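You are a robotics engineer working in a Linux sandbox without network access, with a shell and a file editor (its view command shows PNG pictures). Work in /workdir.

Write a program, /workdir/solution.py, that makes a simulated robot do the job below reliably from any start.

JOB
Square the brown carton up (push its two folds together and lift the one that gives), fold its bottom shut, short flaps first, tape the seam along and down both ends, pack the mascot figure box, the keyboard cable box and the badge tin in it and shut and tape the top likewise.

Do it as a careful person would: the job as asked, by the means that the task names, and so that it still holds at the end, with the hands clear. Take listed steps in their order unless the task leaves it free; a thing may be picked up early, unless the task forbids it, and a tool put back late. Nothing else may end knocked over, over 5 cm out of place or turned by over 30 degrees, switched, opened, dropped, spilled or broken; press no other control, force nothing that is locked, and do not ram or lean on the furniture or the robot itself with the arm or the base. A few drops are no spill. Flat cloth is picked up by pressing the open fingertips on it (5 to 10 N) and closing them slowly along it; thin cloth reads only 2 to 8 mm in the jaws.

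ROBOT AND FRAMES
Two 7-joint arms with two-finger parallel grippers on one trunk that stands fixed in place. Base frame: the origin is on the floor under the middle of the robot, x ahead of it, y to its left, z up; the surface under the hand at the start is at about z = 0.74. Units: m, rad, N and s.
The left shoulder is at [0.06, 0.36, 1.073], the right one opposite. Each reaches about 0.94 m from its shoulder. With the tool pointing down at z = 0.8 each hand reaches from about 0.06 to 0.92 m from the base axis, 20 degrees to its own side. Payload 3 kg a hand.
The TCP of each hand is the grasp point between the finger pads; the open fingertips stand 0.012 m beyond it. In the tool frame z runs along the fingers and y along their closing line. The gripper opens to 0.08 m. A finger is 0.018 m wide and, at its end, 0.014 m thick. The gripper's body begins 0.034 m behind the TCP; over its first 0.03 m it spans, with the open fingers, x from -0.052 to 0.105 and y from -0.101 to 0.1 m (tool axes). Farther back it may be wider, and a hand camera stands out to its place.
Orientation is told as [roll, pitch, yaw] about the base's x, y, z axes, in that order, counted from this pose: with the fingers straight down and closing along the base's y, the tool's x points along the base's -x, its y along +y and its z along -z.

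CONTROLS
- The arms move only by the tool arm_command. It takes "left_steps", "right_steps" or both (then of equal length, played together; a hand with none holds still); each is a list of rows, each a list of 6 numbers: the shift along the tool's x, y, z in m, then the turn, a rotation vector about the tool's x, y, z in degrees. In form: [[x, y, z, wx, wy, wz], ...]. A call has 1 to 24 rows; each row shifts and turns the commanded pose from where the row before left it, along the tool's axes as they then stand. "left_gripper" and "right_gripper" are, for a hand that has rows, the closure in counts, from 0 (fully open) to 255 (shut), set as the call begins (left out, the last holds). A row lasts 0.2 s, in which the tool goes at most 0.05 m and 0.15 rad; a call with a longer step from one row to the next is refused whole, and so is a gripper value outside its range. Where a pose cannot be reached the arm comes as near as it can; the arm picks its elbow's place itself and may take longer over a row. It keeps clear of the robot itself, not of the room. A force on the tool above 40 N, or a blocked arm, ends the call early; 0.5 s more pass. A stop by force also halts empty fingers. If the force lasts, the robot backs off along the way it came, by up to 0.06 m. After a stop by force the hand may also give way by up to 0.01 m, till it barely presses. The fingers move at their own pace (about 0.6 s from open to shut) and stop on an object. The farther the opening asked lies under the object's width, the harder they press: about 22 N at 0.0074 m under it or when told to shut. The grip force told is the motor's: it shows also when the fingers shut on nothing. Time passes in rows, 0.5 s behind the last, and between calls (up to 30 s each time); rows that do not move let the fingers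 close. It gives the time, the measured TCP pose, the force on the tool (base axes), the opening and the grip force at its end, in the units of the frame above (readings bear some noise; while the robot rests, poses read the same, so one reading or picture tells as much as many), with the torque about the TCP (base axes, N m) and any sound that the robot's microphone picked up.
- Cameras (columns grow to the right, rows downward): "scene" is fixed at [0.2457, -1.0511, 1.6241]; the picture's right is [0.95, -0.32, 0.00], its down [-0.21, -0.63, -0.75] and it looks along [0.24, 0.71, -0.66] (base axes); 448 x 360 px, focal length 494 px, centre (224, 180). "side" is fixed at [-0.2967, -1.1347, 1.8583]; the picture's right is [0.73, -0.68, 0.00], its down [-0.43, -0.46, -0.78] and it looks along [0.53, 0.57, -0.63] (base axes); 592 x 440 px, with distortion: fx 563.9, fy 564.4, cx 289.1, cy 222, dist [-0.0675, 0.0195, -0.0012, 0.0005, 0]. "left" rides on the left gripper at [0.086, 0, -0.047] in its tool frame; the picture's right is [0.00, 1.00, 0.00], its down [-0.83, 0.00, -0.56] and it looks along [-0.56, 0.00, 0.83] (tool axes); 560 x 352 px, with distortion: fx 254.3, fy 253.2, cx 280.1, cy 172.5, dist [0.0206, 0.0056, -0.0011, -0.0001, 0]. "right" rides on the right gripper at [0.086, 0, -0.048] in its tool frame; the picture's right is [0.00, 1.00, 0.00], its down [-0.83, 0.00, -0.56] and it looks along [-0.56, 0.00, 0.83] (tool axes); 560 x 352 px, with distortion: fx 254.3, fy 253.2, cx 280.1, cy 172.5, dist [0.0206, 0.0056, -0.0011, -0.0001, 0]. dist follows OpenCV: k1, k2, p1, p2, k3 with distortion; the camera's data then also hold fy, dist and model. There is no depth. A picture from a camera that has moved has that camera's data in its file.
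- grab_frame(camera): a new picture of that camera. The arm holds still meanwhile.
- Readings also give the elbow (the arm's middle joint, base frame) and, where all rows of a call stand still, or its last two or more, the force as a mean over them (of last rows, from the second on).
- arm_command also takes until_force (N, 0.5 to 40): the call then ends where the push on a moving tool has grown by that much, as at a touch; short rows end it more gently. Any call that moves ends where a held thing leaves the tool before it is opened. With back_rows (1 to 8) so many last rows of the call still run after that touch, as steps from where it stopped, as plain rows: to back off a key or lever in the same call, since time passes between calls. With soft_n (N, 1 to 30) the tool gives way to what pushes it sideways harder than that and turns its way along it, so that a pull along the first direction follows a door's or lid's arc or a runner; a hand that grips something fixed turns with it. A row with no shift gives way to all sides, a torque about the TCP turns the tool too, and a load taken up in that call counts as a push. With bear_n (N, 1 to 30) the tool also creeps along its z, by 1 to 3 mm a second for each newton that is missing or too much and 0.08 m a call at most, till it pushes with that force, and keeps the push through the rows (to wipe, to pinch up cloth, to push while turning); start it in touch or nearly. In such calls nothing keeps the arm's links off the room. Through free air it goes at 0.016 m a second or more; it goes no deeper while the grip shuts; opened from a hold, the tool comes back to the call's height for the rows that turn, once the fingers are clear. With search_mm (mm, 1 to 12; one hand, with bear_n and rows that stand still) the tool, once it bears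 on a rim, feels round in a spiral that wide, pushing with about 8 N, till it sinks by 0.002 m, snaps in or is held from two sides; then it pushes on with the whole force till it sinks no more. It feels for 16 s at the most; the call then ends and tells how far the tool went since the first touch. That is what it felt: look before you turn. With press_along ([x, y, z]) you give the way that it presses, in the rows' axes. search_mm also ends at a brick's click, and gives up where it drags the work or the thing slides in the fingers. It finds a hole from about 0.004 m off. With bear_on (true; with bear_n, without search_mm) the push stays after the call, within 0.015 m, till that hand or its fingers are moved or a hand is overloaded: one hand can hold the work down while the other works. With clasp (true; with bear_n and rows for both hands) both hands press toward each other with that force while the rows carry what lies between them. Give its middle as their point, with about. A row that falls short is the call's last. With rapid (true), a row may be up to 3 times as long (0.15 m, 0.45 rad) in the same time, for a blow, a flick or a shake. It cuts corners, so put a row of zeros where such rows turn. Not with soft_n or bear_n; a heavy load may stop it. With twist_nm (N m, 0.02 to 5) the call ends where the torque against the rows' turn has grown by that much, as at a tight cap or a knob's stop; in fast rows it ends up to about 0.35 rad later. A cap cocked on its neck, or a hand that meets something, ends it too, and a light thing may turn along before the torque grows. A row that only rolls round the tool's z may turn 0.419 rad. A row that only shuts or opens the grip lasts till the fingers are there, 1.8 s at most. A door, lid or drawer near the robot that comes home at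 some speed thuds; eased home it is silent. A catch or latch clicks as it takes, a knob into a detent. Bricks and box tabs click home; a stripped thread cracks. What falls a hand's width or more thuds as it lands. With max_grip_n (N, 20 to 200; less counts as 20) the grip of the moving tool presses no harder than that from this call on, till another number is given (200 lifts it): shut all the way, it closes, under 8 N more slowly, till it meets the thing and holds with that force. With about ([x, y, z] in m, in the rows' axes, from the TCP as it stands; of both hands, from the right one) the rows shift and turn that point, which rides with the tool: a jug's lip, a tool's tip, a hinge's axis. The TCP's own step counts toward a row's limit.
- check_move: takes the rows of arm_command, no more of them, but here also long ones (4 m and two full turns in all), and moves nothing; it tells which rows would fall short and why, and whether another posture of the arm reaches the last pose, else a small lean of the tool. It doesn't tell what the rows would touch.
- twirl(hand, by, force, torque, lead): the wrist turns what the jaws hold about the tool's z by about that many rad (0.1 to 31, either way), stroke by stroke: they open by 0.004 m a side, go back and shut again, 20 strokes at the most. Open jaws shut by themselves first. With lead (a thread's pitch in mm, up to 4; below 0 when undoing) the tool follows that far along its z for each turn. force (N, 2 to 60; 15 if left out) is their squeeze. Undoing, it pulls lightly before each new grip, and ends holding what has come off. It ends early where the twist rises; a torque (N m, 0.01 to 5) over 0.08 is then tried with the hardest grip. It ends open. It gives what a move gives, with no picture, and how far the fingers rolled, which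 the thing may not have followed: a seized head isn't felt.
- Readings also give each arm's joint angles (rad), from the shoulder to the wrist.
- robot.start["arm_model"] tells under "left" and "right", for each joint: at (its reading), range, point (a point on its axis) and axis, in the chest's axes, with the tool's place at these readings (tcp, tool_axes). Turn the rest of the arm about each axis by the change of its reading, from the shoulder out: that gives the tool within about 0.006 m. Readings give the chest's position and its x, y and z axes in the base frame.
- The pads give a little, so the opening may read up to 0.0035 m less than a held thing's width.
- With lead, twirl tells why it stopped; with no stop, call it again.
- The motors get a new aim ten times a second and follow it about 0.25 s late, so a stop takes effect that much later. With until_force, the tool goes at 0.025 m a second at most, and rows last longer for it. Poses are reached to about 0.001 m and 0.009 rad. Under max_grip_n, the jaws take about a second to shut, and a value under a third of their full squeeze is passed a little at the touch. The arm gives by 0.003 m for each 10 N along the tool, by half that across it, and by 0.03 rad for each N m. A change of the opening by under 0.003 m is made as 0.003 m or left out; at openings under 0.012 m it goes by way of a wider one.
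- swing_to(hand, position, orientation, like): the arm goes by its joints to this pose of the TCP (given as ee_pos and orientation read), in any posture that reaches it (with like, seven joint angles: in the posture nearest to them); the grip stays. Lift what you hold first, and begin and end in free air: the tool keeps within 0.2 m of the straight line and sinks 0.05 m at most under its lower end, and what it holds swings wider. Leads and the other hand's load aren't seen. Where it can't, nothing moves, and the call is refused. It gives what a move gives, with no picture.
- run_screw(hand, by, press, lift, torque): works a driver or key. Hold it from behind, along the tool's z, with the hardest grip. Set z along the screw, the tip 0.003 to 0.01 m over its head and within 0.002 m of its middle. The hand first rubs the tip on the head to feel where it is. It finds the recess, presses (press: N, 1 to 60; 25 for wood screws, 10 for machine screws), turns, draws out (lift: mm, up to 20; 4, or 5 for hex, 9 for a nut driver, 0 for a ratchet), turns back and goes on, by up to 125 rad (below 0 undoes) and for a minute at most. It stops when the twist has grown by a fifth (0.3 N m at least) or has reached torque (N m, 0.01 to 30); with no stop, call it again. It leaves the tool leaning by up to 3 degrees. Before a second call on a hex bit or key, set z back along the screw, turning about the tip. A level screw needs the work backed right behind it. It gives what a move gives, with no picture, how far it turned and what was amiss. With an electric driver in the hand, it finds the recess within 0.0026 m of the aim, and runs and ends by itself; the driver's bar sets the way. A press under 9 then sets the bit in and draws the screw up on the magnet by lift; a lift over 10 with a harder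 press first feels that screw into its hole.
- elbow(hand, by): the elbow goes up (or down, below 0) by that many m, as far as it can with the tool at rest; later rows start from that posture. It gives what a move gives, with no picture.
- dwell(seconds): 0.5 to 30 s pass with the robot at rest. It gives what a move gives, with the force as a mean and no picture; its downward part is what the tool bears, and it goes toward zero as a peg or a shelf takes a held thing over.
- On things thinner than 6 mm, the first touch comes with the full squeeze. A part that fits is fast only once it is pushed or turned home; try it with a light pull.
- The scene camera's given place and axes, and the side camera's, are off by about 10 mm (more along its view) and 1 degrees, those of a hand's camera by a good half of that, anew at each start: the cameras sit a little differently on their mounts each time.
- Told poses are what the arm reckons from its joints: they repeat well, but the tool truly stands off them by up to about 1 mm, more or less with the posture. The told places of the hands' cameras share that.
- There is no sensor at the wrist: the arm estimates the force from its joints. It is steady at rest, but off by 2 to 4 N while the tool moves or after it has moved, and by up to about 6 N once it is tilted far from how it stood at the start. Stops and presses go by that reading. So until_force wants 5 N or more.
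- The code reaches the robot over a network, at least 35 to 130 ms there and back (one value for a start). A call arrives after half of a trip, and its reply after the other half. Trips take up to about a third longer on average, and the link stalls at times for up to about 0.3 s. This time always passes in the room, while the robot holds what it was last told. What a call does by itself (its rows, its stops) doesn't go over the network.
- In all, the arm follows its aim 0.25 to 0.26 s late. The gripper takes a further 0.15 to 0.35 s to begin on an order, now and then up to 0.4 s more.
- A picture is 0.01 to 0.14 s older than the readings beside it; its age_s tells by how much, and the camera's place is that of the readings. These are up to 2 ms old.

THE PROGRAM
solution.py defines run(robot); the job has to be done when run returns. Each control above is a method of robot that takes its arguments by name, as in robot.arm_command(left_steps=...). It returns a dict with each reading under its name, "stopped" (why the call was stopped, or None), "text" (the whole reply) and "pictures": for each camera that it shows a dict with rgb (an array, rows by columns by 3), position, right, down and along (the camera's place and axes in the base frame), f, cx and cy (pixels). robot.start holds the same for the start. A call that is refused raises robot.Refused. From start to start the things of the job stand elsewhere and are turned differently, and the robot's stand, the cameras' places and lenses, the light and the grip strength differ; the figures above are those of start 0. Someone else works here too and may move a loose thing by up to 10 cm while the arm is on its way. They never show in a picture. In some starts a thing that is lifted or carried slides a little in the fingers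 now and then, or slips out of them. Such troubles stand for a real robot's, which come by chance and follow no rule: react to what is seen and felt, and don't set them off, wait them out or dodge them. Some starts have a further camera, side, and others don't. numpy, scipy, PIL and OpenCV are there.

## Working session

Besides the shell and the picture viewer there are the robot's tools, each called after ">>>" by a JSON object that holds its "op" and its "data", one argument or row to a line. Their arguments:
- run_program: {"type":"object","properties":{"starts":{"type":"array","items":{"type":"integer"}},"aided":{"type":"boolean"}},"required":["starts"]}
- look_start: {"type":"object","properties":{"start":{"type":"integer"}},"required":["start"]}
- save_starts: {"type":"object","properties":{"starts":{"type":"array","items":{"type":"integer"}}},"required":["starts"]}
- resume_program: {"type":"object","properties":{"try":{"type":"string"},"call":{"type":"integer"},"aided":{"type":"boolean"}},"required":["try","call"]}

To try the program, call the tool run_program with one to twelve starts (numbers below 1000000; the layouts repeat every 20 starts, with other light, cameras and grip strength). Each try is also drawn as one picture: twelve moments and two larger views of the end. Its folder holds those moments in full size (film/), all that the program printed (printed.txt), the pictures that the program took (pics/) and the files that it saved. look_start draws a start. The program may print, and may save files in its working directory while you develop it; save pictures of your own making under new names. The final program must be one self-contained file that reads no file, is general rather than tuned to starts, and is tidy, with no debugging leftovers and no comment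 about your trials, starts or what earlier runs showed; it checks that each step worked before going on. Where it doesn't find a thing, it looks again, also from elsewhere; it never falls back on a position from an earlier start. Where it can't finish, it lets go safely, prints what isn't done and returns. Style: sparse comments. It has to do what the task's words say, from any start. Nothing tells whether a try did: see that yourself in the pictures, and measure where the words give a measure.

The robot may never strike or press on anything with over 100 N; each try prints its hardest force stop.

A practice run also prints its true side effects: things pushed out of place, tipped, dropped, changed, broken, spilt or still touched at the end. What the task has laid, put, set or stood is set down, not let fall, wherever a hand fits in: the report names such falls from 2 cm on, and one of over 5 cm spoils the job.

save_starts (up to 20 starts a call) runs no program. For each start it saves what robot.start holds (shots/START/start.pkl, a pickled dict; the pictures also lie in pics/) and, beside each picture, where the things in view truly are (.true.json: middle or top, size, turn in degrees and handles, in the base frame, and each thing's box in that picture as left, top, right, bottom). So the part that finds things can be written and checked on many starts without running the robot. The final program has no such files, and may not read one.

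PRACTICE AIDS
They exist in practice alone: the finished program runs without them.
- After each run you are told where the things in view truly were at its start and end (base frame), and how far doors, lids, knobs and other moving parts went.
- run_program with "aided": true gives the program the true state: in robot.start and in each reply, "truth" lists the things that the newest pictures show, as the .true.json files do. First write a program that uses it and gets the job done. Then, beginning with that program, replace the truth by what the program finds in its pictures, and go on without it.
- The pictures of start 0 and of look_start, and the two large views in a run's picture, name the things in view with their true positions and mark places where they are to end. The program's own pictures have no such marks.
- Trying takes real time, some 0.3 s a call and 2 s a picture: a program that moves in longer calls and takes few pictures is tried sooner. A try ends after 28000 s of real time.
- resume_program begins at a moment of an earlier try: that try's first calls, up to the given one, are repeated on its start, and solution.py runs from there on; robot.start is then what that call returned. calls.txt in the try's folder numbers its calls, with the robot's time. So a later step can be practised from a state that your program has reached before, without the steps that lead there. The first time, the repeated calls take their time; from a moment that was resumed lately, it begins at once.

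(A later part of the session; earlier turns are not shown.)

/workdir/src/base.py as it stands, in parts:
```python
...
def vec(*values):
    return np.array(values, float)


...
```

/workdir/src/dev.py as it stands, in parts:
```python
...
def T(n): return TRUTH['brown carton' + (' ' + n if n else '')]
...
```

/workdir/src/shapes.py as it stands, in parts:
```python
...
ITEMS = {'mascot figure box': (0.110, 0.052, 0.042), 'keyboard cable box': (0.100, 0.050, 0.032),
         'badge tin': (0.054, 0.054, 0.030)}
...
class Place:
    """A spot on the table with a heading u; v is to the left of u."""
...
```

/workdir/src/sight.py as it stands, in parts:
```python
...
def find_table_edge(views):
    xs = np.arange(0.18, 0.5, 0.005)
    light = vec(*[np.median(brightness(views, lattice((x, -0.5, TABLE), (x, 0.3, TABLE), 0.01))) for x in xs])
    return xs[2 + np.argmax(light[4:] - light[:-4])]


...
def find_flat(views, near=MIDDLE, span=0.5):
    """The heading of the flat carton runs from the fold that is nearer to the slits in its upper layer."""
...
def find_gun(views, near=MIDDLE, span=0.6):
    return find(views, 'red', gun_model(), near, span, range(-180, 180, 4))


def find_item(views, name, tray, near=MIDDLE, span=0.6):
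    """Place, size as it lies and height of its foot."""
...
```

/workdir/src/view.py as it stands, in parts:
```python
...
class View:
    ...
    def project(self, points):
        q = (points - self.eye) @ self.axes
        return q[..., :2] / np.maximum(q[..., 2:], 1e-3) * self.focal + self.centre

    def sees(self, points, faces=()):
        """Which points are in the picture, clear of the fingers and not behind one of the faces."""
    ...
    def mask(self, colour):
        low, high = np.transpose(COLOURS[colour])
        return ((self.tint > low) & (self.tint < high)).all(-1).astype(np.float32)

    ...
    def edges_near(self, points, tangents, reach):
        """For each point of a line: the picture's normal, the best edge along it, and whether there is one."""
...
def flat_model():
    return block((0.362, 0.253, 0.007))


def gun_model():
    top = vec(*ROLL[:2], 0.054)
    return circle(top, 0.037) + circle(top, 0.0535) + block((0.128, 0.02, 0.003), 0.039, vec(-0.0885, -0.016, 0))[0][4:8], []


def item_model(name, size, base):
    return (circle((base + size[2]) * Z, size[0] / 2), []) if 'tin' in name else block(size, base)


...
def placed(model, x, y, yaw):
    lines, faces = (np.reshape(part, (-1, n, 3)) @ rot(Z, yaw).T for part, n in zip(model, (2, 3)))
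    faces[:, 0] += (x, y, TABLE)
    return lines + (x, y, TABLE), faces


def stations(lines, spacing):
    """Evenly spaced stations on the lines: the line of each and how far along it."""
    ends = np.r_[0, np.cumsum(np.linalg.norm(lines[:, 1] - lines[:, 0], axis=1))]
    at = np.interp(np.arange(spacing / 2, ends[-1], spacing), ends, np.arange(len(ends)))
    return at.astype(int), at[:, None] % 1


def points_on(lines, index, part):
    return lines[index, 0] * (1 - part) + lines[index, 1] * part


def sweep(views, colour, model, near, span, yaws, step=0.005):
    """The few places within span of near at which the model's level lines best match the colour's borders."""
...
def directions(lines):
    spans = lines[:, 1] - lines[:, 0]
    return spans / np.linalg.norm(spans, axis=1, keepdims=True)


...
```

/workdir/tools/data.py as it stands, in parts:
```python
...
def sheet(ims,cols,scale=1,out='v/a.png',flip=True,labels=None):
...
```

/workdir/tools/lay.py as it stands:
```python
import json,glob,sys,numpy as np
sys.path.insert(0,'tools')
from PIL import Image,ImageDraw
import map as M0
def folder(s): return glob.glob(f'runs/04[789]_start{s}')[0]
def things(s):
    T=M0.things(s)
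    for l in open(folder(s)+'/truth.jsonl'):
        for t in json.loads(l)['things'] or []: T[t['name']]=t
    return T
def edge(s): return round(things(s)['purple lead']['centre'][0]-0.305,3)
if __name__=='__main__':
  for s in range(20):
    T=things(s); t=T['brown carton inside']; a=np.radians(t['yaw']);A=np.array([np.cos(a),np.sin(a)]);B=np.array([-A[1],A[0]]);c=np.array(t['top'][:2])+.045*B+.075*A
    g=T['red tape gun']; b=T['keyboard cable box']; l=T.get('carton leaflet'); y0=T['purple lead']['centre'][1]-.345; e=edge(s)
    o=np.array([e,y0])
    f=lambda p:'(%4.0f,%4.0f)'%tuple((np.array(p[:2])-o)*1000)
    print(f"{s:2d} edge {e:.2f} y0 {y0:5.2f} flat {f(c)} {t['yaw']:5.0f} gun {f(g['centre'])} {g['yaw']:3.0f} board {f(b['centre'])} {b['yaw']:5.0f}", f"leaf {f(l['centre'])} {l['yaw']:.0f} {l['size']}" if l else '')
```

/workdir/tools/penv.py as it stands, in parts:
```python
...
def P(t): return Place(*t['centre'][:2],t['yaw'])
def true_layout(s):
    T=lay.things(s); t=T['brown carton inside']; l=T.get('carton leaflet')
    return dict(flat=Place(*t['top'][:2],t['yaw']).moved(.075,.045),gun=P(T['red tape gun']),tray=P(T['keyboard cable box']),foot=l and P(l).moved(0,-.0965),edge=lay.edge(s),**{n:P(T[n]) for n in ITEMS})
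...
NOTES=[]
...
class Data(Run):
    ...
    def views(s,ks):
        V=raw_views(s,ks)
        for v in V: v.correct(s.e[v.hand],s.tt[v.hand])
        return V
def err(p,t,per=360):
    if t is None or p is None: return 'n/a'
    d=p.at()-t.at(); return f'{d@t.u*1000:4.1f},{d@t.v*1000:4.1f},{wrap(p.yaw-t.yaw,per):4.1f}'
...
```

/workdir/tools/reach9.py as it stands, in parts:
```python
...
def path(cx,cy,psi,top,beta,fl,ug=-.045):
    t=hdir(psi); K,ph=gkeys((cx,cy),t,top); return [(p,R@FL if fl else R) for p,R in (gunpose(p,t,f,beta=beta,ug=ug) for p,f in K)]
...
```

```bash
cd /workdir && cat exp/m2.py tools/penv.py tools/data.py tools/n.sh tools/res.sh tools/mm.sh mk.sh tools/ed.py; ls tools runs | tail -60
```

```text
import pickle, base64
def prepare(J, end):
    J.bring_home(end, (end, 'open')); J.fold_short_flaps(end); J.look_at_box((end, 'shorts'))
    J.fold_long_flaps(end)
def taping(end):
    k = end[0].upper()
    return [('tape' + k, lambda J: (J.crease(end), J.turn(end, (J.taping_spot(end), TAPING_YAW - J.box.yaw), slant=25))),
            ('gun' + k, lambda J: J.fetch_gun(end, 'ajar')), ('lay' + k, lambda J: (J.hold_seam(end), J.lay_strip(end))), ('back' + k, lambda J: J.return_gun(end)),
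            ('half' + k, lambda J: (J.turn(end, (J.box, -90), (J.box, TAPING_YAW - J.box.yaw - 90)), pic(J.arms, 'scene'))),
            ('gun2' + k, lambda J: J.fetch_gun(end, 'shut')), ('lay2' + k, lambda J: (J.hold_seam(end), J.lay_strip(end))),
            ('back2' + k, lambda J: (J.return_gun(end), J.look_at_box((end, 'shut')), pic(J.arms, 'scene')))]
def packing(J, name):
    J.arms.travel(right=viewing(J.box.at(-0.24, 0.17, 0.43), J.box.at(-0.05, 0, 0.12), 15)); J.pack(name)
STAGES = [('survey', lambda J: (J.survey(), J.plan_home())), ('square', lambda J: J.square_up()), ('foldB', lambda J: prepare(J, 'bottom')),
          *taping('bottom'), ('flip', lambda J: J.turn_over()), ('home', lambda J: J.bring_home('top', ('top', 'open'))),
          *[(n[:4], lambda J, n=n: packing(J, n)) for n in ITEMS], ('foldT', lambda J: prepare(J, 'top')), *taping('top')]
def freeze(x):
    if isinstance(x, Place): return ('PLACE', x.x, x.y, x.yaw)
    if isinstance(x, dict): return {k: freeze(v) for k, v in x.items() if k not in ('arms', 'eyes')}
    return type(x)(map(freeze, x)) if type(x) in (list, tuple) else x
def thaw(x):
    if type(x) is tuple and len(x) == 4 and isinstance(x[0], str) and x[0] == 'PLACE': return Place(*x[1:])
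    if isinstance(x, dict): return {k: thaw(v) for k, v in x.items()}
    return type(x)(map(thaw, x)) if type(x) in (list, tuple) else x
def run(robot):
    J = Job(robot); JOB.append(J); A = J.arms; names = [n for n, _ in STAGES]; first, last = 0, len(names)
    if 'RESUME' in globals():
        name, A.n, A.aim, job, eyes, truth, _take.k = thaw(pickle.loads(base64.b64decode(RESUME)))
        J.__dict__.update(job); J.eyes.__dict__.update(eyes); TRUTH.update(truth); first = names.index(name)
    else: _take(robot.start); A.n = 0
    if globals().get('UNTIL'): last = names.index(UNTIL) + 1
    try:
        for name, stage in STAGES[first:last]:
            if 'MOCK' not in globals(): pickle.dump(freeze((name, A.n, A.aim, J.__dict__, J.eyes.__dict__, TRUTH, _take.k)), open(f'state_{name}.pkl', 'wb'))
            stage(J)
    except (Trouble, robot.Refused) as e:
        note('TROUBLE', e); print('TROUBLE', e); pic(A, 'scene', 'side')
import sys,os,pickle,time; sys.path.insert(0,'tools')
from data import *
def note(*a): pass
for f in ('base','shapes','view','sight'):
    if os.path.exists(f'src/{f}.py'): exec(compile(open(f'src/{f}.py').read(),f'src/{f}.py','exec'))
np.set_printoptions(precision=2,suppress=True,linewidth=170)
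def survey_run(s): return Run(os.path.basename(glob.glob(f'runs/04[789]_start{s}')[0]))
def raw_views(R,ks): return [View(R.cam(k),R.picture(k)) for k in ks]
import lay
def P(t): return Place(*t['centre'][:2],t['yaw'])
def true_layout(s):
    T=lay.things(s); t=T['brown carton inside']; l=T.get('carton leaflet')
    return dict(flat=Place(*t['top'][:2],t['yaw']).moved(.075,.045),gun=P(T['red tape gun']),tray=P(T['keyboard cable box']),foot=l and P(l).moved(0,-.0965),edge=lay.edge(s),**{n:P(T[n]) for n in ITEMS})
def mounted_views(R,ks,e=None):
    e=e or pickle.load(open(R.d+'/mount.pkl','rb')); V=raw_views(R,ks)
    for v in V: v.eye,v.axes=v.mounted(e[v.hand])
    return V
NOTES=[]
def note(*a): NOTES.append(a)
class Data(Run):
    def __init__(s,name):
        Run.__init__(s,name); V=raw_views(s,sorted(s.files)[:10]); f=s.d+'/mount.pkl'
        if not os.path.exists(f): pickle.dump(mount_errors(V),open(f,'wb'))
        s.e=pickle.load(open(f,'rb')); s.tt={h:table_tint([v for v in V if v.hand==h]) for h in HANDS}
    def views(s,ks):
        V=raw_views(s,ks)
        for v in V: v.correct(s.e[v.hand],s.tt[v.hand])
        return V
def err(p,t,per=360):
    if t is None or p is None: return 'n/a'
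    d=p.at()-t.at(); return f'{d@t.u*1000:4.1f},{d@t.v*1000:4.1f},{wrap(p.yaw-t.yaw,per):4.1f}'
def draw(v,lines,faces):
    im=v.rgb.copy(); i,p=stations(lines,.004); P=points_on(lines,i,p); q=np.round(v.project(P[v.sees(P,faces)])).astype(int); im[q[:,1],q[:,0]]=(0,255,255); return im
def draw(v,lines,faces,pad=25,scale=2):
    i,p=stations(lines,.006); P=points_on(lines,i,p); s=v.sees(P,faces); P=P[s]; q=v.project(P)
    _,e,f=v.edges_near(P,directions(lines)[i][s],2); good=f&(np.linalg.norm(e-q,axis=1)<1.5)
    im=cv2.resize(v.rgb,None,fx=scale,fy=scale,interpolation=cv2.INTER_CUBIC); Q=np.round((q+.5)*scale-.5).astype(int)
    for (x,y),g in zip(Q,good): im[y:y+2,x:x+2]=(0,255,255) if g else (255,0,255)
    lo=np.maximum(Q.min(0)-pad,0); hi=Q.max(0)+pad; return im[lo[1]:hi[1],lo[0]:hi[0]]
import glob,json,os,cv2,numpy as np
class Run:
    def __init__(s,name):
        s.d='runs/'+name if os.path.isdir('runs/'+name) else glob.glob('runs/'+name+'*')[0]
        fs=sorted(glob.glob(s.d+'/pics/*.png'),key=lambda f:int(os.path.basename(f).split('_')[0])); s.log=[json.loads(l) for l in open(s.d+'/truth.jsonl')]
        s.log=[dict(l,k=l.get('k',i)) for i,l in enumerate(s.log)]
        ks=[l['k'] for l in s.log]; s.files=dict(zip(ks,fs[len(fs)-len(ks):])); s.truth={l['k']:{t['name']:t for t in l['things'] or []} for l in s.log}
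        s.looks=[json.loads(l) for l in open(s.d+'/looks.jsonl')] if os.path.exists(s.d+'/looks.jsonl') else []
    def cam(s,k): return s.files[k].split('_')[-1][:-4]
    def picture(s,k):
        f=s.files[k]; c=json.load(open(f[:-4]+'.json')); c['rgb']=cv2.imread(f)[...,::-1].copy(); return c
def sheet(ims,cols,scale=1,out='v/a.png',flip=True,labels=None):
    o=[]
    for k,i in enumerate(ims):
        i=np.ascontiguousarray(i[...,::-1] if i.ndim==3 else np.dstack([i]*3)).astype(np.uint8)
        if flip: i=cv2.rotate(i,cv2.ROTATE_180)
        if scale!=1: i=cv2.resize(i,None,fx=scale,fy=scale,interpolation=cv2.INTER_AREA if scale<1 else cv2.INTER_CUBIC)
        if labels: cv2.putText(i,str(labels[k]),(4,14),0,.5,(255,255,255))
        o.append(i)
    h,w=max(i.shape[0] for i in o),max(i.shape[1] for i in o); o=[np.pad(i,((0,h-i.shape[0]),(0,w-i.shape[1]),(0,0))) for i in o]
    o+=[o[0]*0]*(-len(o)%cols); cv2.imwrite(out,np.vstack([np.hstack(o[i:i+cols]) for i in range(0,len(o),cols)]))
#!/bin/bash
# n.sh run [from-line] [cols]: notes without joint angles
for d in runs/$1*; do echo "== $d"; tail -n +${2:-1} $d/notes.txt | sed -e 's/ q\[.*//' -e 's/  */ /g' -e 's/\[ /[/g' -e 's/\. / /g' -e 's/\.\]/]/g' -e 's/ [a-z]*[BT]=-\?0\b//g' -e 's/ backW=[0-9]*//' -e 's/ rightW=[0-9]*//' | cut -c1-${3:-200}; done
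#!/bin/bash
# res.sh RUN STAGE [UNTIL]: appends the saved state to solution.py, prints the call to resume from
python3 - "$@" <<'P'
import sys,glob,pickle,base64
f=sorted(glob.glob(f'runs/{sys.argv[1]}*/state_{sys.argv[2]}.pkl'))[-1]; b=open(f,'rb').read()
open('solution.py','a').write(f"\nRESUME = {base64.b64encode(b)!r}\nUNTIL = {(sys.argv[3:] or [None])[0]!r}\n"); print(f.split('/')[1], 'call', pickle.loads(b)[1])
P
#!/bin/bash
# mm.sh starts...: mock on two cores, flags merged (V=0 hides the plans)
cd /workdir; a=(); b=(); i=0; for s in "$@"; do if ((i++%2)); then b+=($s); else a+=($s); fi; done
export OMP_NUM_THREADS=1 OPENBLAS_NUM_THREADS=1
J=0 python3 tools/mock.py ${M:-exp/m2.py} ${a[@]} > /tmp/a 2>&1 & J=1 python3 tools/mock.py ${M:-exp/m2.py} ${b[@]} > /tmp/b 2>&1; wait; cat /tmp/a /tmp/b | cut -c1-300
python3 - <<'P'
import pickle,re
F={}
for j in (0,1):
    for k,v in pickle.load(open(f'/tmp/flags{j}.pkl','rb')).items(): F.setdefault(k,[]).extend(v)
for k,v in sorted(F.items()):
    w=min(v); print(k,sorted({x[1] for x in v}),f'{w[0]:.3f} S{w[1]}',re.sub(r' +',' ',w[2]).replace('[ ','['))
P
#!/bin/bash
cat "$@" > /workdir/solution.py && python3 -m py_compile /workdir/solution.py
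class Ed:
    def __init__(s,f): s.f=f; s.s=open(f).read()
    def rep(s,a,b):
        assert a in s.s,a
        s.s=s.s.replace(a,b); return s
    def block(s,a,b,new):
        i=s.s.index(a); j=s.s.index(b,i+1) if b else len(s.s); s.s=s.s[:i]+new+s.s[j:]; return s
    def __enter__(s): return s
    def __exit__(s,t,*a):
        if t is None: open(s.f,'w').write(s.s)
071_start2
071_start7
072_start0

tools:
at.py
ba0.py
base.py
clear.py
crop.py
data.py
e1.py
e2.py
e3.py
ed.py
emu.py
env.py
g0.py
g1.py
geo.py
homes.json
homes.py
ik1.py
ik2.py
last.py
lay.py
map.py
mm.sh
mock.py
mont.py
n.sh
penv.py
plan0.py
q.sh
r11.py
reach.py
reach10.py
reach2.py
reach3.py
reach4.py
reach5.py
reach6.py
reach7.py
reach8.py
reach9.py
res.sh
sc1.py
sc10.py
sc11.py
sc12.py
sc13.py
sc14.py
sc2.py
sc3.py
sc4.py
sc5.py
sc6.py
sc7.py
sc8.py
sc9.py
```

```bash
cd /workdir && cat > /tmp/c.py <<'E'
exec(open('tools/penv.py').read())
for s in range(20):
    R=Data(os.path.basename(glob.glob(f'runs/04[789]_start{s}')[0])); V=R.views(sorted(R.files)[:10]); T=true_layout(s); NOTES.clear()
    t=time.time(); e=find_table_edge(V); f=find_flat(V); g=find_gun(V); 
    print(s, f'edge {e:.3f} {T["edge"]:.3f}', 'flat', err(f,T['flat']), 'gun', err(g,T['gun']), [round(n[2],2) for n in NOTES], f'{time.time()-t:.1f}s')
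E
python3 /tmp/c.py; cat runs/071_start0/looks.jsonl | cut -c1-200; ls runs/071_start0
```

```text
0 edge 0.340 0.350 flat  0.2, 0.3, 0.2 gun  2.1, 1.9, 0.2 [np.float64(0.81), np.float64(0.89)] 1.4s
1 edge 0.385 0.400 flat  2.4,-0.6, 0.1 gun  0.4,-2.0, 0.3 [np.float64(0.82), np.float64(0.92)] 1.2s
2 edge 0.230 0.250 flat  2.5,-1.1,-0.4 gun  0.0,-0.5,-0.3 [np.float64(0.8), np.float64(0.91)] 0.9s
3 edge 0.335 0.350 flat  2.1, 0.9, 0.2 gun  3.2,-2.6,-0.1 [np.float64(0.83), np.float64(0.9)] 1.0s
4 edge 0.205 0.250 flat  2.1,-1.4,-0.1 gun  0.3,-1.1, 0.1 [np.float64(0.81), np.float64(0.9)] 1.0s
5 edge 0.235 0.250 flat  0.7, 0.9,-0.2 gun  2.3, 1.4, 0.1 [np.float64(0.87), np.float64(0.92)] 1.0s
6 edge 0.385 0.400 flat  1.2,-0.9, 0.2 gun  1.4,-0.1, 0.0 [np.float64(0.82), np.float64(0.89)] 1.0s
7 edge 0.285 0.300 flat -0.2,-0.1, 0.5 gun  1.9, 0.8,-0.1 [np.float64(0.8), np.float64(0.89)] 1.4s
8 edge 0.285 0.300 flat  0.3,-1.4,-0.3 gun  0.2,-0.5,-0.2 [np.float64(0.86), np.float64(0.91)] 1.3s
9 edge 0.285 0.300 flat  2.1, 0.6, 0.6 gun  0.8,-3.6, 0.2 [np.float64(0.81), np.float64(0.9)] 1.4s
10 edge 0.340 0.350 flat  1.0, 1.1, 0.1 gun  3.1,-1.2,-0.5 [np.float64(0.83), np.float64(0.94)] 1.4s
11 edge 0.385 0.400 flat  3.3,-0.7,-0.5 gun  3.4,-1.2, 0.7 [np.float64(0.84), np.float64(0.92)] 1.4s
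12 edge 0.235 0.250 flat -0.6, 0.1, 0.4 gun  2.3,-0.4, 0.1 [np.float64(0.86), np.float64(0.78)] 1.4s
13 edge 0.330 0.350 flat  1.2,-1.7, 0.8 gun -0.8,-0.4,-0.6 [np.float64(0.8), np.float64(0.9)] 1.4s
14 edge 0.385 0.400 flat  1.5,-0.6, 0.3 gun  1.2,-1.1,-0.1 [np.float64(0.84), np.float64(0.91)] 1.7s
15 edge 0.235 0.250 flat  1.1,-1.9,-1.7 gun  1.5,-1.6, 0.1 [np.float64(0.81), np.float64(0.88)] 1.4s
16 edge 0.285 0.300 flat  0.9,-1.0,-0.3 gun  0.7,-0.1, 0.3 [np.float64(0.8), np.float64(0.91)] 1.6s
17 edge 0.340 0.350 flat  2.9,-0.1, 0.4 gun  2.1,-1.2, 0.4 [np.float64(0.83), np.float64(0.88)] 1.4s
18 edge 0.335 0.350 flat -0.3,-0.7,-0.0 gun  0.6, 1.0, 0.1 [np.float64(0.83), np.float64(0.93)] 1.6s
19 edge 0.330 0.350 flat  3.7,-0.8,-0.1 gun  1.6,-1.7, 0.6 [np.float64(0.82), np.float64(0.9)] 1.7s
["flat", [3, 4, 6, 7, 9, 10, 12, 13, 15, 16], null, [0.515, -0.25, -90.0]]
["gun", [3, 4, 6, 7, 9, 10, 12, 13, 15, 16], null, [0.535, -0.525, 10.0]]
["mascot figure box", [3, 4, 6, 7, 9, 10, 12, 13, 15, 16], null, [0.445, 0.007, 174.0]]
["keyboard cable box", [3, 4, 6, 7, 9, 10, 12, 13, 15, 16], null, [0.461, 0.1, 170.0]]
["badge tin", [3, 4, 6, 7, 9, 10, 12, 13, 15, 16], null, [0.477, 0.194, 170.0]]
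["flat", [18, 19], [0.515, -0.25, -90.0], [0.515, -0.25, -90.0]]
["flat", [26, 27], [0.606, -0.26441176470588235, -105.0], [0.605055233800319, -0.26409129400129355, -105.0]]
["flat", [34, 35], [0.6106896551724138, -0.2408823529411765, -105.0], [0.610055233800319, -0.24109129400129356, -105.0]]
["box", [49, 50], [0.556, -0.22911764705882354, 51.0], [0.5535958383643084, -0.23068728862830393, 51.0], ["bottom", "open"]]
["box", [64, 65], [0.46181818181818185, -0.22911764705882354, 91.0], [0.46162518734065705, -0.24424184030029206, 91.0], ["bottom", "open"]]
["box", [79, 80], [0.46181818181818185, -0.22911764705882354, 91.0], [0.46160646444770986, -0.22963412887216478, 91.0], ["bottom", "open"]]
["box", [93, 94], [0.46160646444770986, -0.22963412887216478, 91.0], [0.46068235005830727, -0.23136999514752113, 92.0], ["bottom", "shorts"]]
["box", [130, 131], [0.51, -0.23617647058823532, 123.0], [0.5033972276340626, -0.24133603130437933, 123.0], ["bottom", "ajar"]]
["gun", [135], [0.535, -0.525, 10.0], [0.535, -0.525, 10.0]]
["box", [203, 204], [0.5033972276340626, -0.24133603130437933, 123.0], [0.5025317734584123, -0.2395539964899145, 123.0], ["bottom", "shut"]]
["gun", [208], [0.535, -0.525, 10.0], [0.535, -0.525, 9.0]]
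["box", [260, 261], [0.5025317734584123, -0.2395539964899145, 123.0], [0.5025317734584123, -0.2405539964899145, 123.0], ["bottom", "shut"]]
["box", [293, 294], [0.46, -0.22911764705882354, 77.0], [0.46379262059151916, -0.23199855178403062, 77.0], ["top", "open"]]
["box", [308, 309], [0.46181818181818185, -0.22911764705882354, 91.0], [0.46268328198697495, -0.2283996495985591, 91.0], ["top", "open"]]
["mascot figure box", [313], [0.445, 0.007, 174.0], [0.445, 0.007, 174.0]]
["box", [318], [0.46268328198697495, -0.2283996495985591, 91.0], [0.46268328198697495, -0.2283996495985591, 91.0], ["top", "open"]]
["keyboard cable box", [331], [0.461, 0.1, 170.0], [0.461, 0.1, 170.0]]
["box", [336], [0.46268328198697495, -0.2283996495985591, 91.0], [0.46168328198697495, -0.2283996495985591, 91.0], ["top", "open"]]
["badge tin", [349], [0.477, 0.194, 170.0], [0.477, 0.194, 170.0]]
["box", [354], [0.46168328198697495, -0.2283996495985591, 91.0], [0.46168328198697495, -0.23639964959855908, 91.0], ["top", "open"]]
["box", [366, 367], [0.46168328198697495, -0.23639964959855908, 91.0], [0.46168328198697495, -0.23639964959855908, 91.0], ["top", "open"]]
["box", [380, 381], [0.46168328198697495, -0.23639964959855908, 91.0], [0.46168328198697495, -0.24239964959855909, 91.0], ["top", "shorts"]]
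["box", [418, 419], [0.51, -0.23617647058823532, 123.0], [0.5051830547888336, -0.24000687751934968, 123.0], ["top", "ajar"]]
["gun", [423], [0.535, -0.525, 9.0], [0.536, -0.525, 9.0]]
["box", [491, 492], [0.5051830547888336, -0.24000687751934968, 123.0], [0.4998169452111664, -0.2299931224806503, 123.0], ["top", "shut"]]
["gun", [496], [0.536, -0.525, 9.0], [0.538, -0.524, 9.0]]
["box", [548, 549], [0.4998169452111664, -0.2299931224806503, 123.0], [0.5008169452111664, -0.2309931224806503, 123.0], ["top", "shut"]]
calls.txt
film
film.png
looks.jsonl
mount.pkl
notes.txt
pics
printed.txt
rows.jsonl
solution.py
state_back2B.pkl
state_back2T.pkl
state_backB.pkl
state_backT.pkl
state_badg.pkl
state_flip.pkl
state_foldB.pkl
state_foldT.pkl
state_gun2B.pkl
state_gun2T.pkl
state_gunB.pkl
state_gunT.pkl
state_halfB.pkl
state_halfT.pkl
state_home.pkl
state_keyb.pkl
state_lay2B.pkl
state_lay2T.pkl
state_layB.pkl
state_layT.pkl
state_masc.pkl
state_square.pkl
state_survey.pkl
state_tapeB.pkl
state_tapeT.pkl
truth.jsonl
```

```bash
cd /workdir && cat > /tmp/d.py <<'E'
exec(open('tools/penv.py').read())
for d in sorted(glob.glob('runs/071_*')):
    R=Data(os.path.basename(d)); s=int(d.split('start')[1]); T=true_layout(s); print(d)
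    for kind,ks,guess,found,*m in R.looks:
        if guess is None or kind=='box': continue
        V=R.views(ks); g=Place(*guess); tr=Place(*found); NOTES.clear(); t=time.time()
        if kind=='flat': p=find_flat(V,g,.12); per=360
        elif kind=='gun': p=find_gun(V,g,.12); per=360
        else:
            r=find_item(V,kind,T['tray'],g,.12); p=r and r[0]; per=180
        print('  ',kind,ks,err(p,tr,per),[round(float(n[2]),2) for n in NOTES], f'{time.time()-t:.1f}s')
E
python3 /tmp/d.py
```

```text
runs/071_start0
   flat [18, 19]  2.1,-0.2,-0.5 [0.63] 0.2s
   flat [26, 27] n/a [0.53] 0.2s
   flat [34, 35] n/a [0.54] 0.1s
   gun [135]  0.5,-0.9,-0.0 [0.91] 0.2s
   gun [208]  0.5,-1.2, 0.4 [0.9] 0.1s
   mascot figure box [313] -39.2, 0.4, 0.2 [0.63] 0.2s
   keyboard cable box [331] n/a [0.42, 0.32] 0.4s
   badge tin [349]  0.3, 0.3,10.0 [0.78] 0.1s
   gun [423]  0.2,-1.1,-0.2 [0.9] 0.1s
   gun [496]  0.1,-0.8, 0.4 [0.91] 0.2s
runs/071_start1
   flat [18, 19] n/a [0.59] 0.2s
   gun [104] n/a [0.36] 0.2s
   gun [177]  0.4,-2.5,-0.0 [0.89] 0.1s
   mascot figure box [282] -0.8,-0.2, 0.6 [0.85] 0.2s
   keyboard cable box [299] -0.5,-0.5, 0.4 [0.75] 0.2s
   badge tin [316] -2.5, 0.9,89.4 [0.75] 0.1s
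   gun [390]  0.3,-1.5, 0.0 [0.89] 0.2s
runs/071_start15
   flat [18, 19]  1.4,-2.0,-0.8 [0.74] 0.2s
   flat [27, 28] n/a [0.55] 0.3s
   flat [35, 36] n/a [0.61] 0.1s
   flat [43, 44]  2.6, 0.6,-1.1 [0.64] 0.1s
   gun [144]  0.3,-2.1, 0.0 [0.91] 0.1s
   gun [217]  0.3,-2.8, 0.0 [0.91] 0.1s
   mascot figure box [322]  8.7,-1.5,-0.1 [0.66] 0.2s
   keyboard cable box [340]  0.8,-0.8, 1.0 [0.72] 0.2s
   badge tin [358]  0.4,-2.0,-8.0 [0.77] 0.1s
   gun [432]  1.3,-2.1, 0.3 [0.91] 0.1s
runs/071_start2
   flat [18, 19] n/a [0.61] 0.1s
   flat [26, 27] n/a [0.6] 0.2s
   gun [112]  0.3,-0.3, 0.4 [0.92] 0.2s
   gun [185]  0.4,-1.4,-0.1 [0.92] 0.2s
   mascot figure box [290] 13.0, 0.1,-1.0 [0.73] 0.3s
   keyboard cable box [307]  0.8, 1.1,-0.1 [0.75] 0.2s
   badge tin [324] -0.1, 1.2,-84.0 [0.77] 0.1s
   gun [398]  0.5,-1.0,-0.4 [0.92] 0.1s
runs/071_start7
   flat [18, 19] n/a [0.6] 0.1s
   flat [26, 27] n/a [0.62] 0.3s
   gun [127]  0.6,-1.6,-0.5 [0.91] 0.1s
   gun [200]  1.6,-1.9, 0.3 [0.92] 0.1s
   mascot figure box [305]  2.5,-2.8, 0.5 [0.86] 0.1s
   keyboard cable box [322]  2.2,-1.7, 0.2 [0.79] 0.2s
   badge tin [339]  0.6,-0.6,-85.9 [0.81] 0.1s
   badge tin [346]  0.2,-1.0,-83.0 [0.76] 0.1s
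   badge tin [350] -0.3,-0.8,-83.0 [0.79] 0.1s
   gun [439]  1.5,-1.6,-0.6 [0.92] 0.1s
```

```bash
cd /workdir && cat > /tmp/e.py <<'E'
exec(open('tools/penv.py').read())
ims=[]
def show(run,k,model,p):
    R=Data(run); v=R.views([k])[0]
    lines,faces=placed(model,*p); im=v.rgb.copy()
    i,q=stations(lines,.006); P=points_on(lines,i,q); s=v.sees(P,faces); P=P[s]; px=v.project(P)
    _,e,f=v.edges_near(P,directions(lines)[i][s],2); good=f&(np.linalg.norm(e-px,axis=1)<1.5)
    for (x,y),g in zip(np.round(px).astype(int),good): im[y:y+2,x:x+2]=(0,255,255) if g else (255,0,255)
    ims.append(im)
show('071_start0',26,flat_model(),(0.605,-0.264,-105)); show('071_start0',27,flat_model(),(0.605,-0.264,-105))
show('071_start0',313,item_model('m',ITEMS['mascot figure box'],.006),(.445,.007,174))
show('071_start0',331,item_model('m',ITEMS['keyboard cable box'],.006),(.461,.1,170))
R=Data('071_start1'); l=[x for x in R.looks if x[1]==[104]][0]; show('071_start1',104,gun_model(),l[3])
R=Data('071_start2'); l=[x for x in R.looks if x[1]==[290]][0]; show('071_start2',290,item_model('m',ITEMS['mascot figure box'],.006),l[3])
sheet(ims,2,flip=False)
E
python3 /tmp/e.py
```

```text
(no output)
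```

View /workdir/v/a.png

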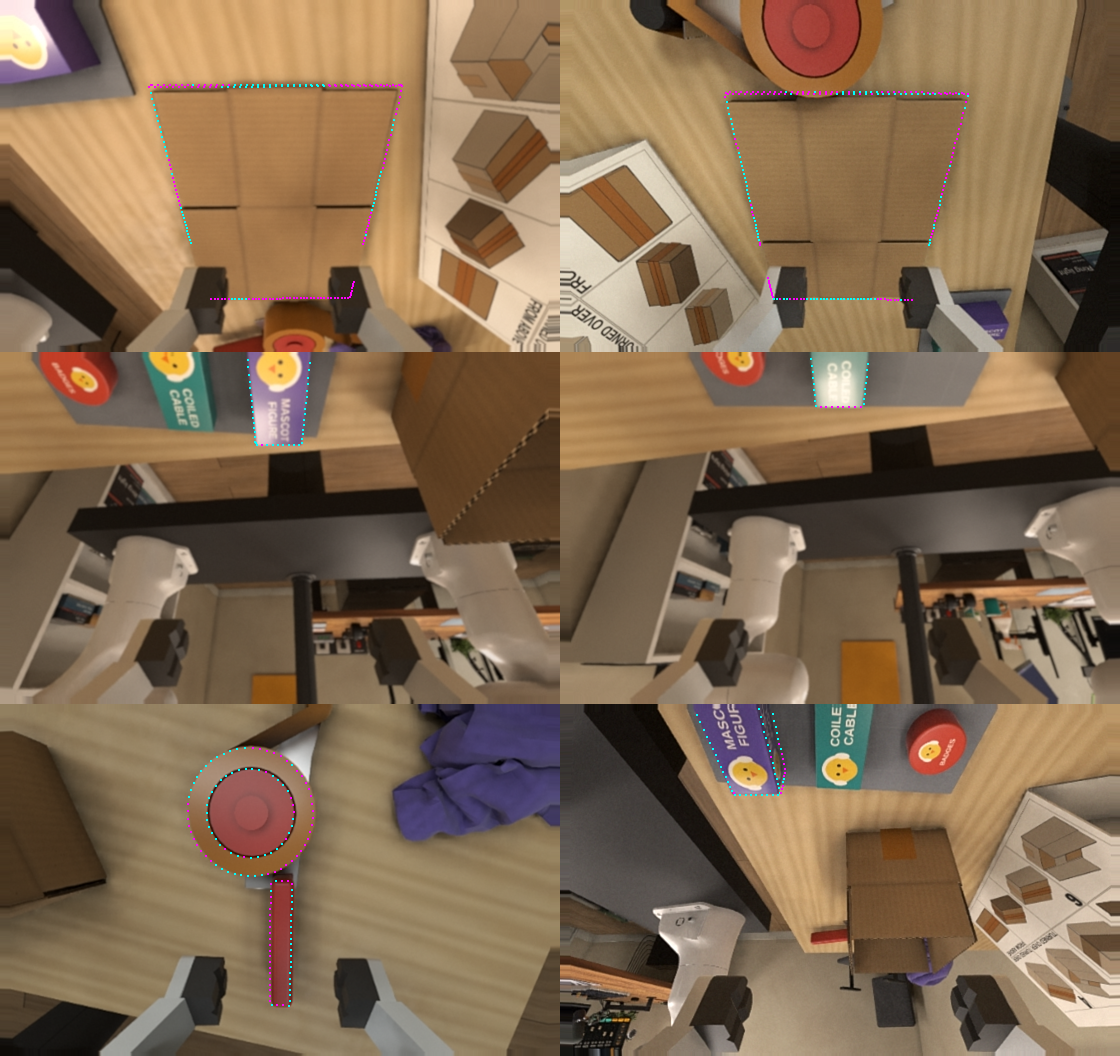

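```bash
cd /workdir && cat > /tmp/f.py <<'E'
exec(open('tools/penv.py').read())
def fm(a,b,c,h):
    L=[]
    for s in (1,-1):
        L+=[(vec(s*a,-.048,h),vec(s*a,.048,h))]+[(vec(s*b,t*.052,h),vec(s*b,t*c,h)) for t in (1,-1)]+[(vec(-b,s*c,h),vec(b,s*c,h))]
    return L,[]
for d in sorted(glob.glob('runs/071_*')):
    R=Data(os.path.basename(d))
    for kind,ks,guess,found,*m in R.looks:
        if kind!='flat': continue
        V=R.views(ks)
        x,sh=fit(V,lambda x,y,w,*p: placed(fm(*p),x,y,w),(*found,.181,.178,.1255,.006),(.02,.02,10,.004,.004,.004,.003),(4,3,2,2))
        print(d[-7:],len(ks),err(Place(*x[:3]),Place(*found)),x[3:]*1000,round(sh,2))
R=Data('071_start1'); l=[x for x in R.looks if x[1]==[104]][0]; V=R.views([104])
print(l,[ (p.spot) for p in sweep(V,'red',gun_model(),Place(*l[2]),.12,range(-180,180,4))], V[0].tint[110,250],V[0].tint[250,280], V[0].tint[110,195])
sheet([V[0].mask('red')*255,V[0].rgb],2,flip=False)
E
python3 /tmp/f.py
```

```text
_start0 10 -0.2, 0.2, 0.1 [180.38 176.7  126.16   8.38] 0.87
_start0 2 -0.5, 0.7, 0.5 [183.71 176.43 124.3    8.53] 0.72
_start0 2 -1.6, 0.8, 0.4 [179.99 176.47 125.58   6.12] 0.6
_start0 2 -1.7, 0.8, 0.5 [180.36 176.48 125.18   6.11] 0.59
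_start1 10  2.6,-0.8,-0.0 [182.33 178.39 127.23   8.51] 0.9
_start1 2  0.0, 1.4,-0.1 [181.09 178.05 127.56   6.49] 0.65
start15 10  1.8,-0.1,-1.4 [181.73 177.04 126.56  10.37] 0.88
start15 2  1.7,-0.4,-1.0 [180.05 176.14 126.58  10.89] 0.84
start15 2  0.9,-2.3, 0.1 [181.66 177.58 127.53   7.26] 0.71
start15 2  0.8, 0.3,-0.1 [181.65 178.07 125.17   7.66] 0.68
start15 2 -0.0, 1.1, 0.1 [181.51 178.14 123.15  10.65] 0.65
_start2 10  0.6,-0.7,-0.2 [182.54 179.02 126.37   9.54] 0.88
_start2 2 -0.9, 0.9, 0.6 [180.44 178.4  123.36  10.83] 0.71
_start2 2 -0.3, 0.6, 0.6 [182.51 177.74 123.93   9.52] 0.68
_start7 10 -0.4, 0.2, 0.5 [179.84 177.2  126.44   8.55] 0.9
_start7 2 -0.3, 0.6, 0.2 [181.49 177.1  128.81   5.9 ] 0.73
_start7 2 -0.2,-0.9,-0.6 [181.89 177.77 127.36   8.6 ] 0.79
['gun', [104], [0.616, -0.411, 13.0], [0.616, -0.411, 13.0]] [array([[ 0.59, -0.42, 12.  ]]), array([[   0.54,   -0.47, -156.  ]]), array([[ 0.66, -0.4 , 16.  ]])] [0.46 0.25] [0.66 0.25] [ 0.16 -0.07]
```

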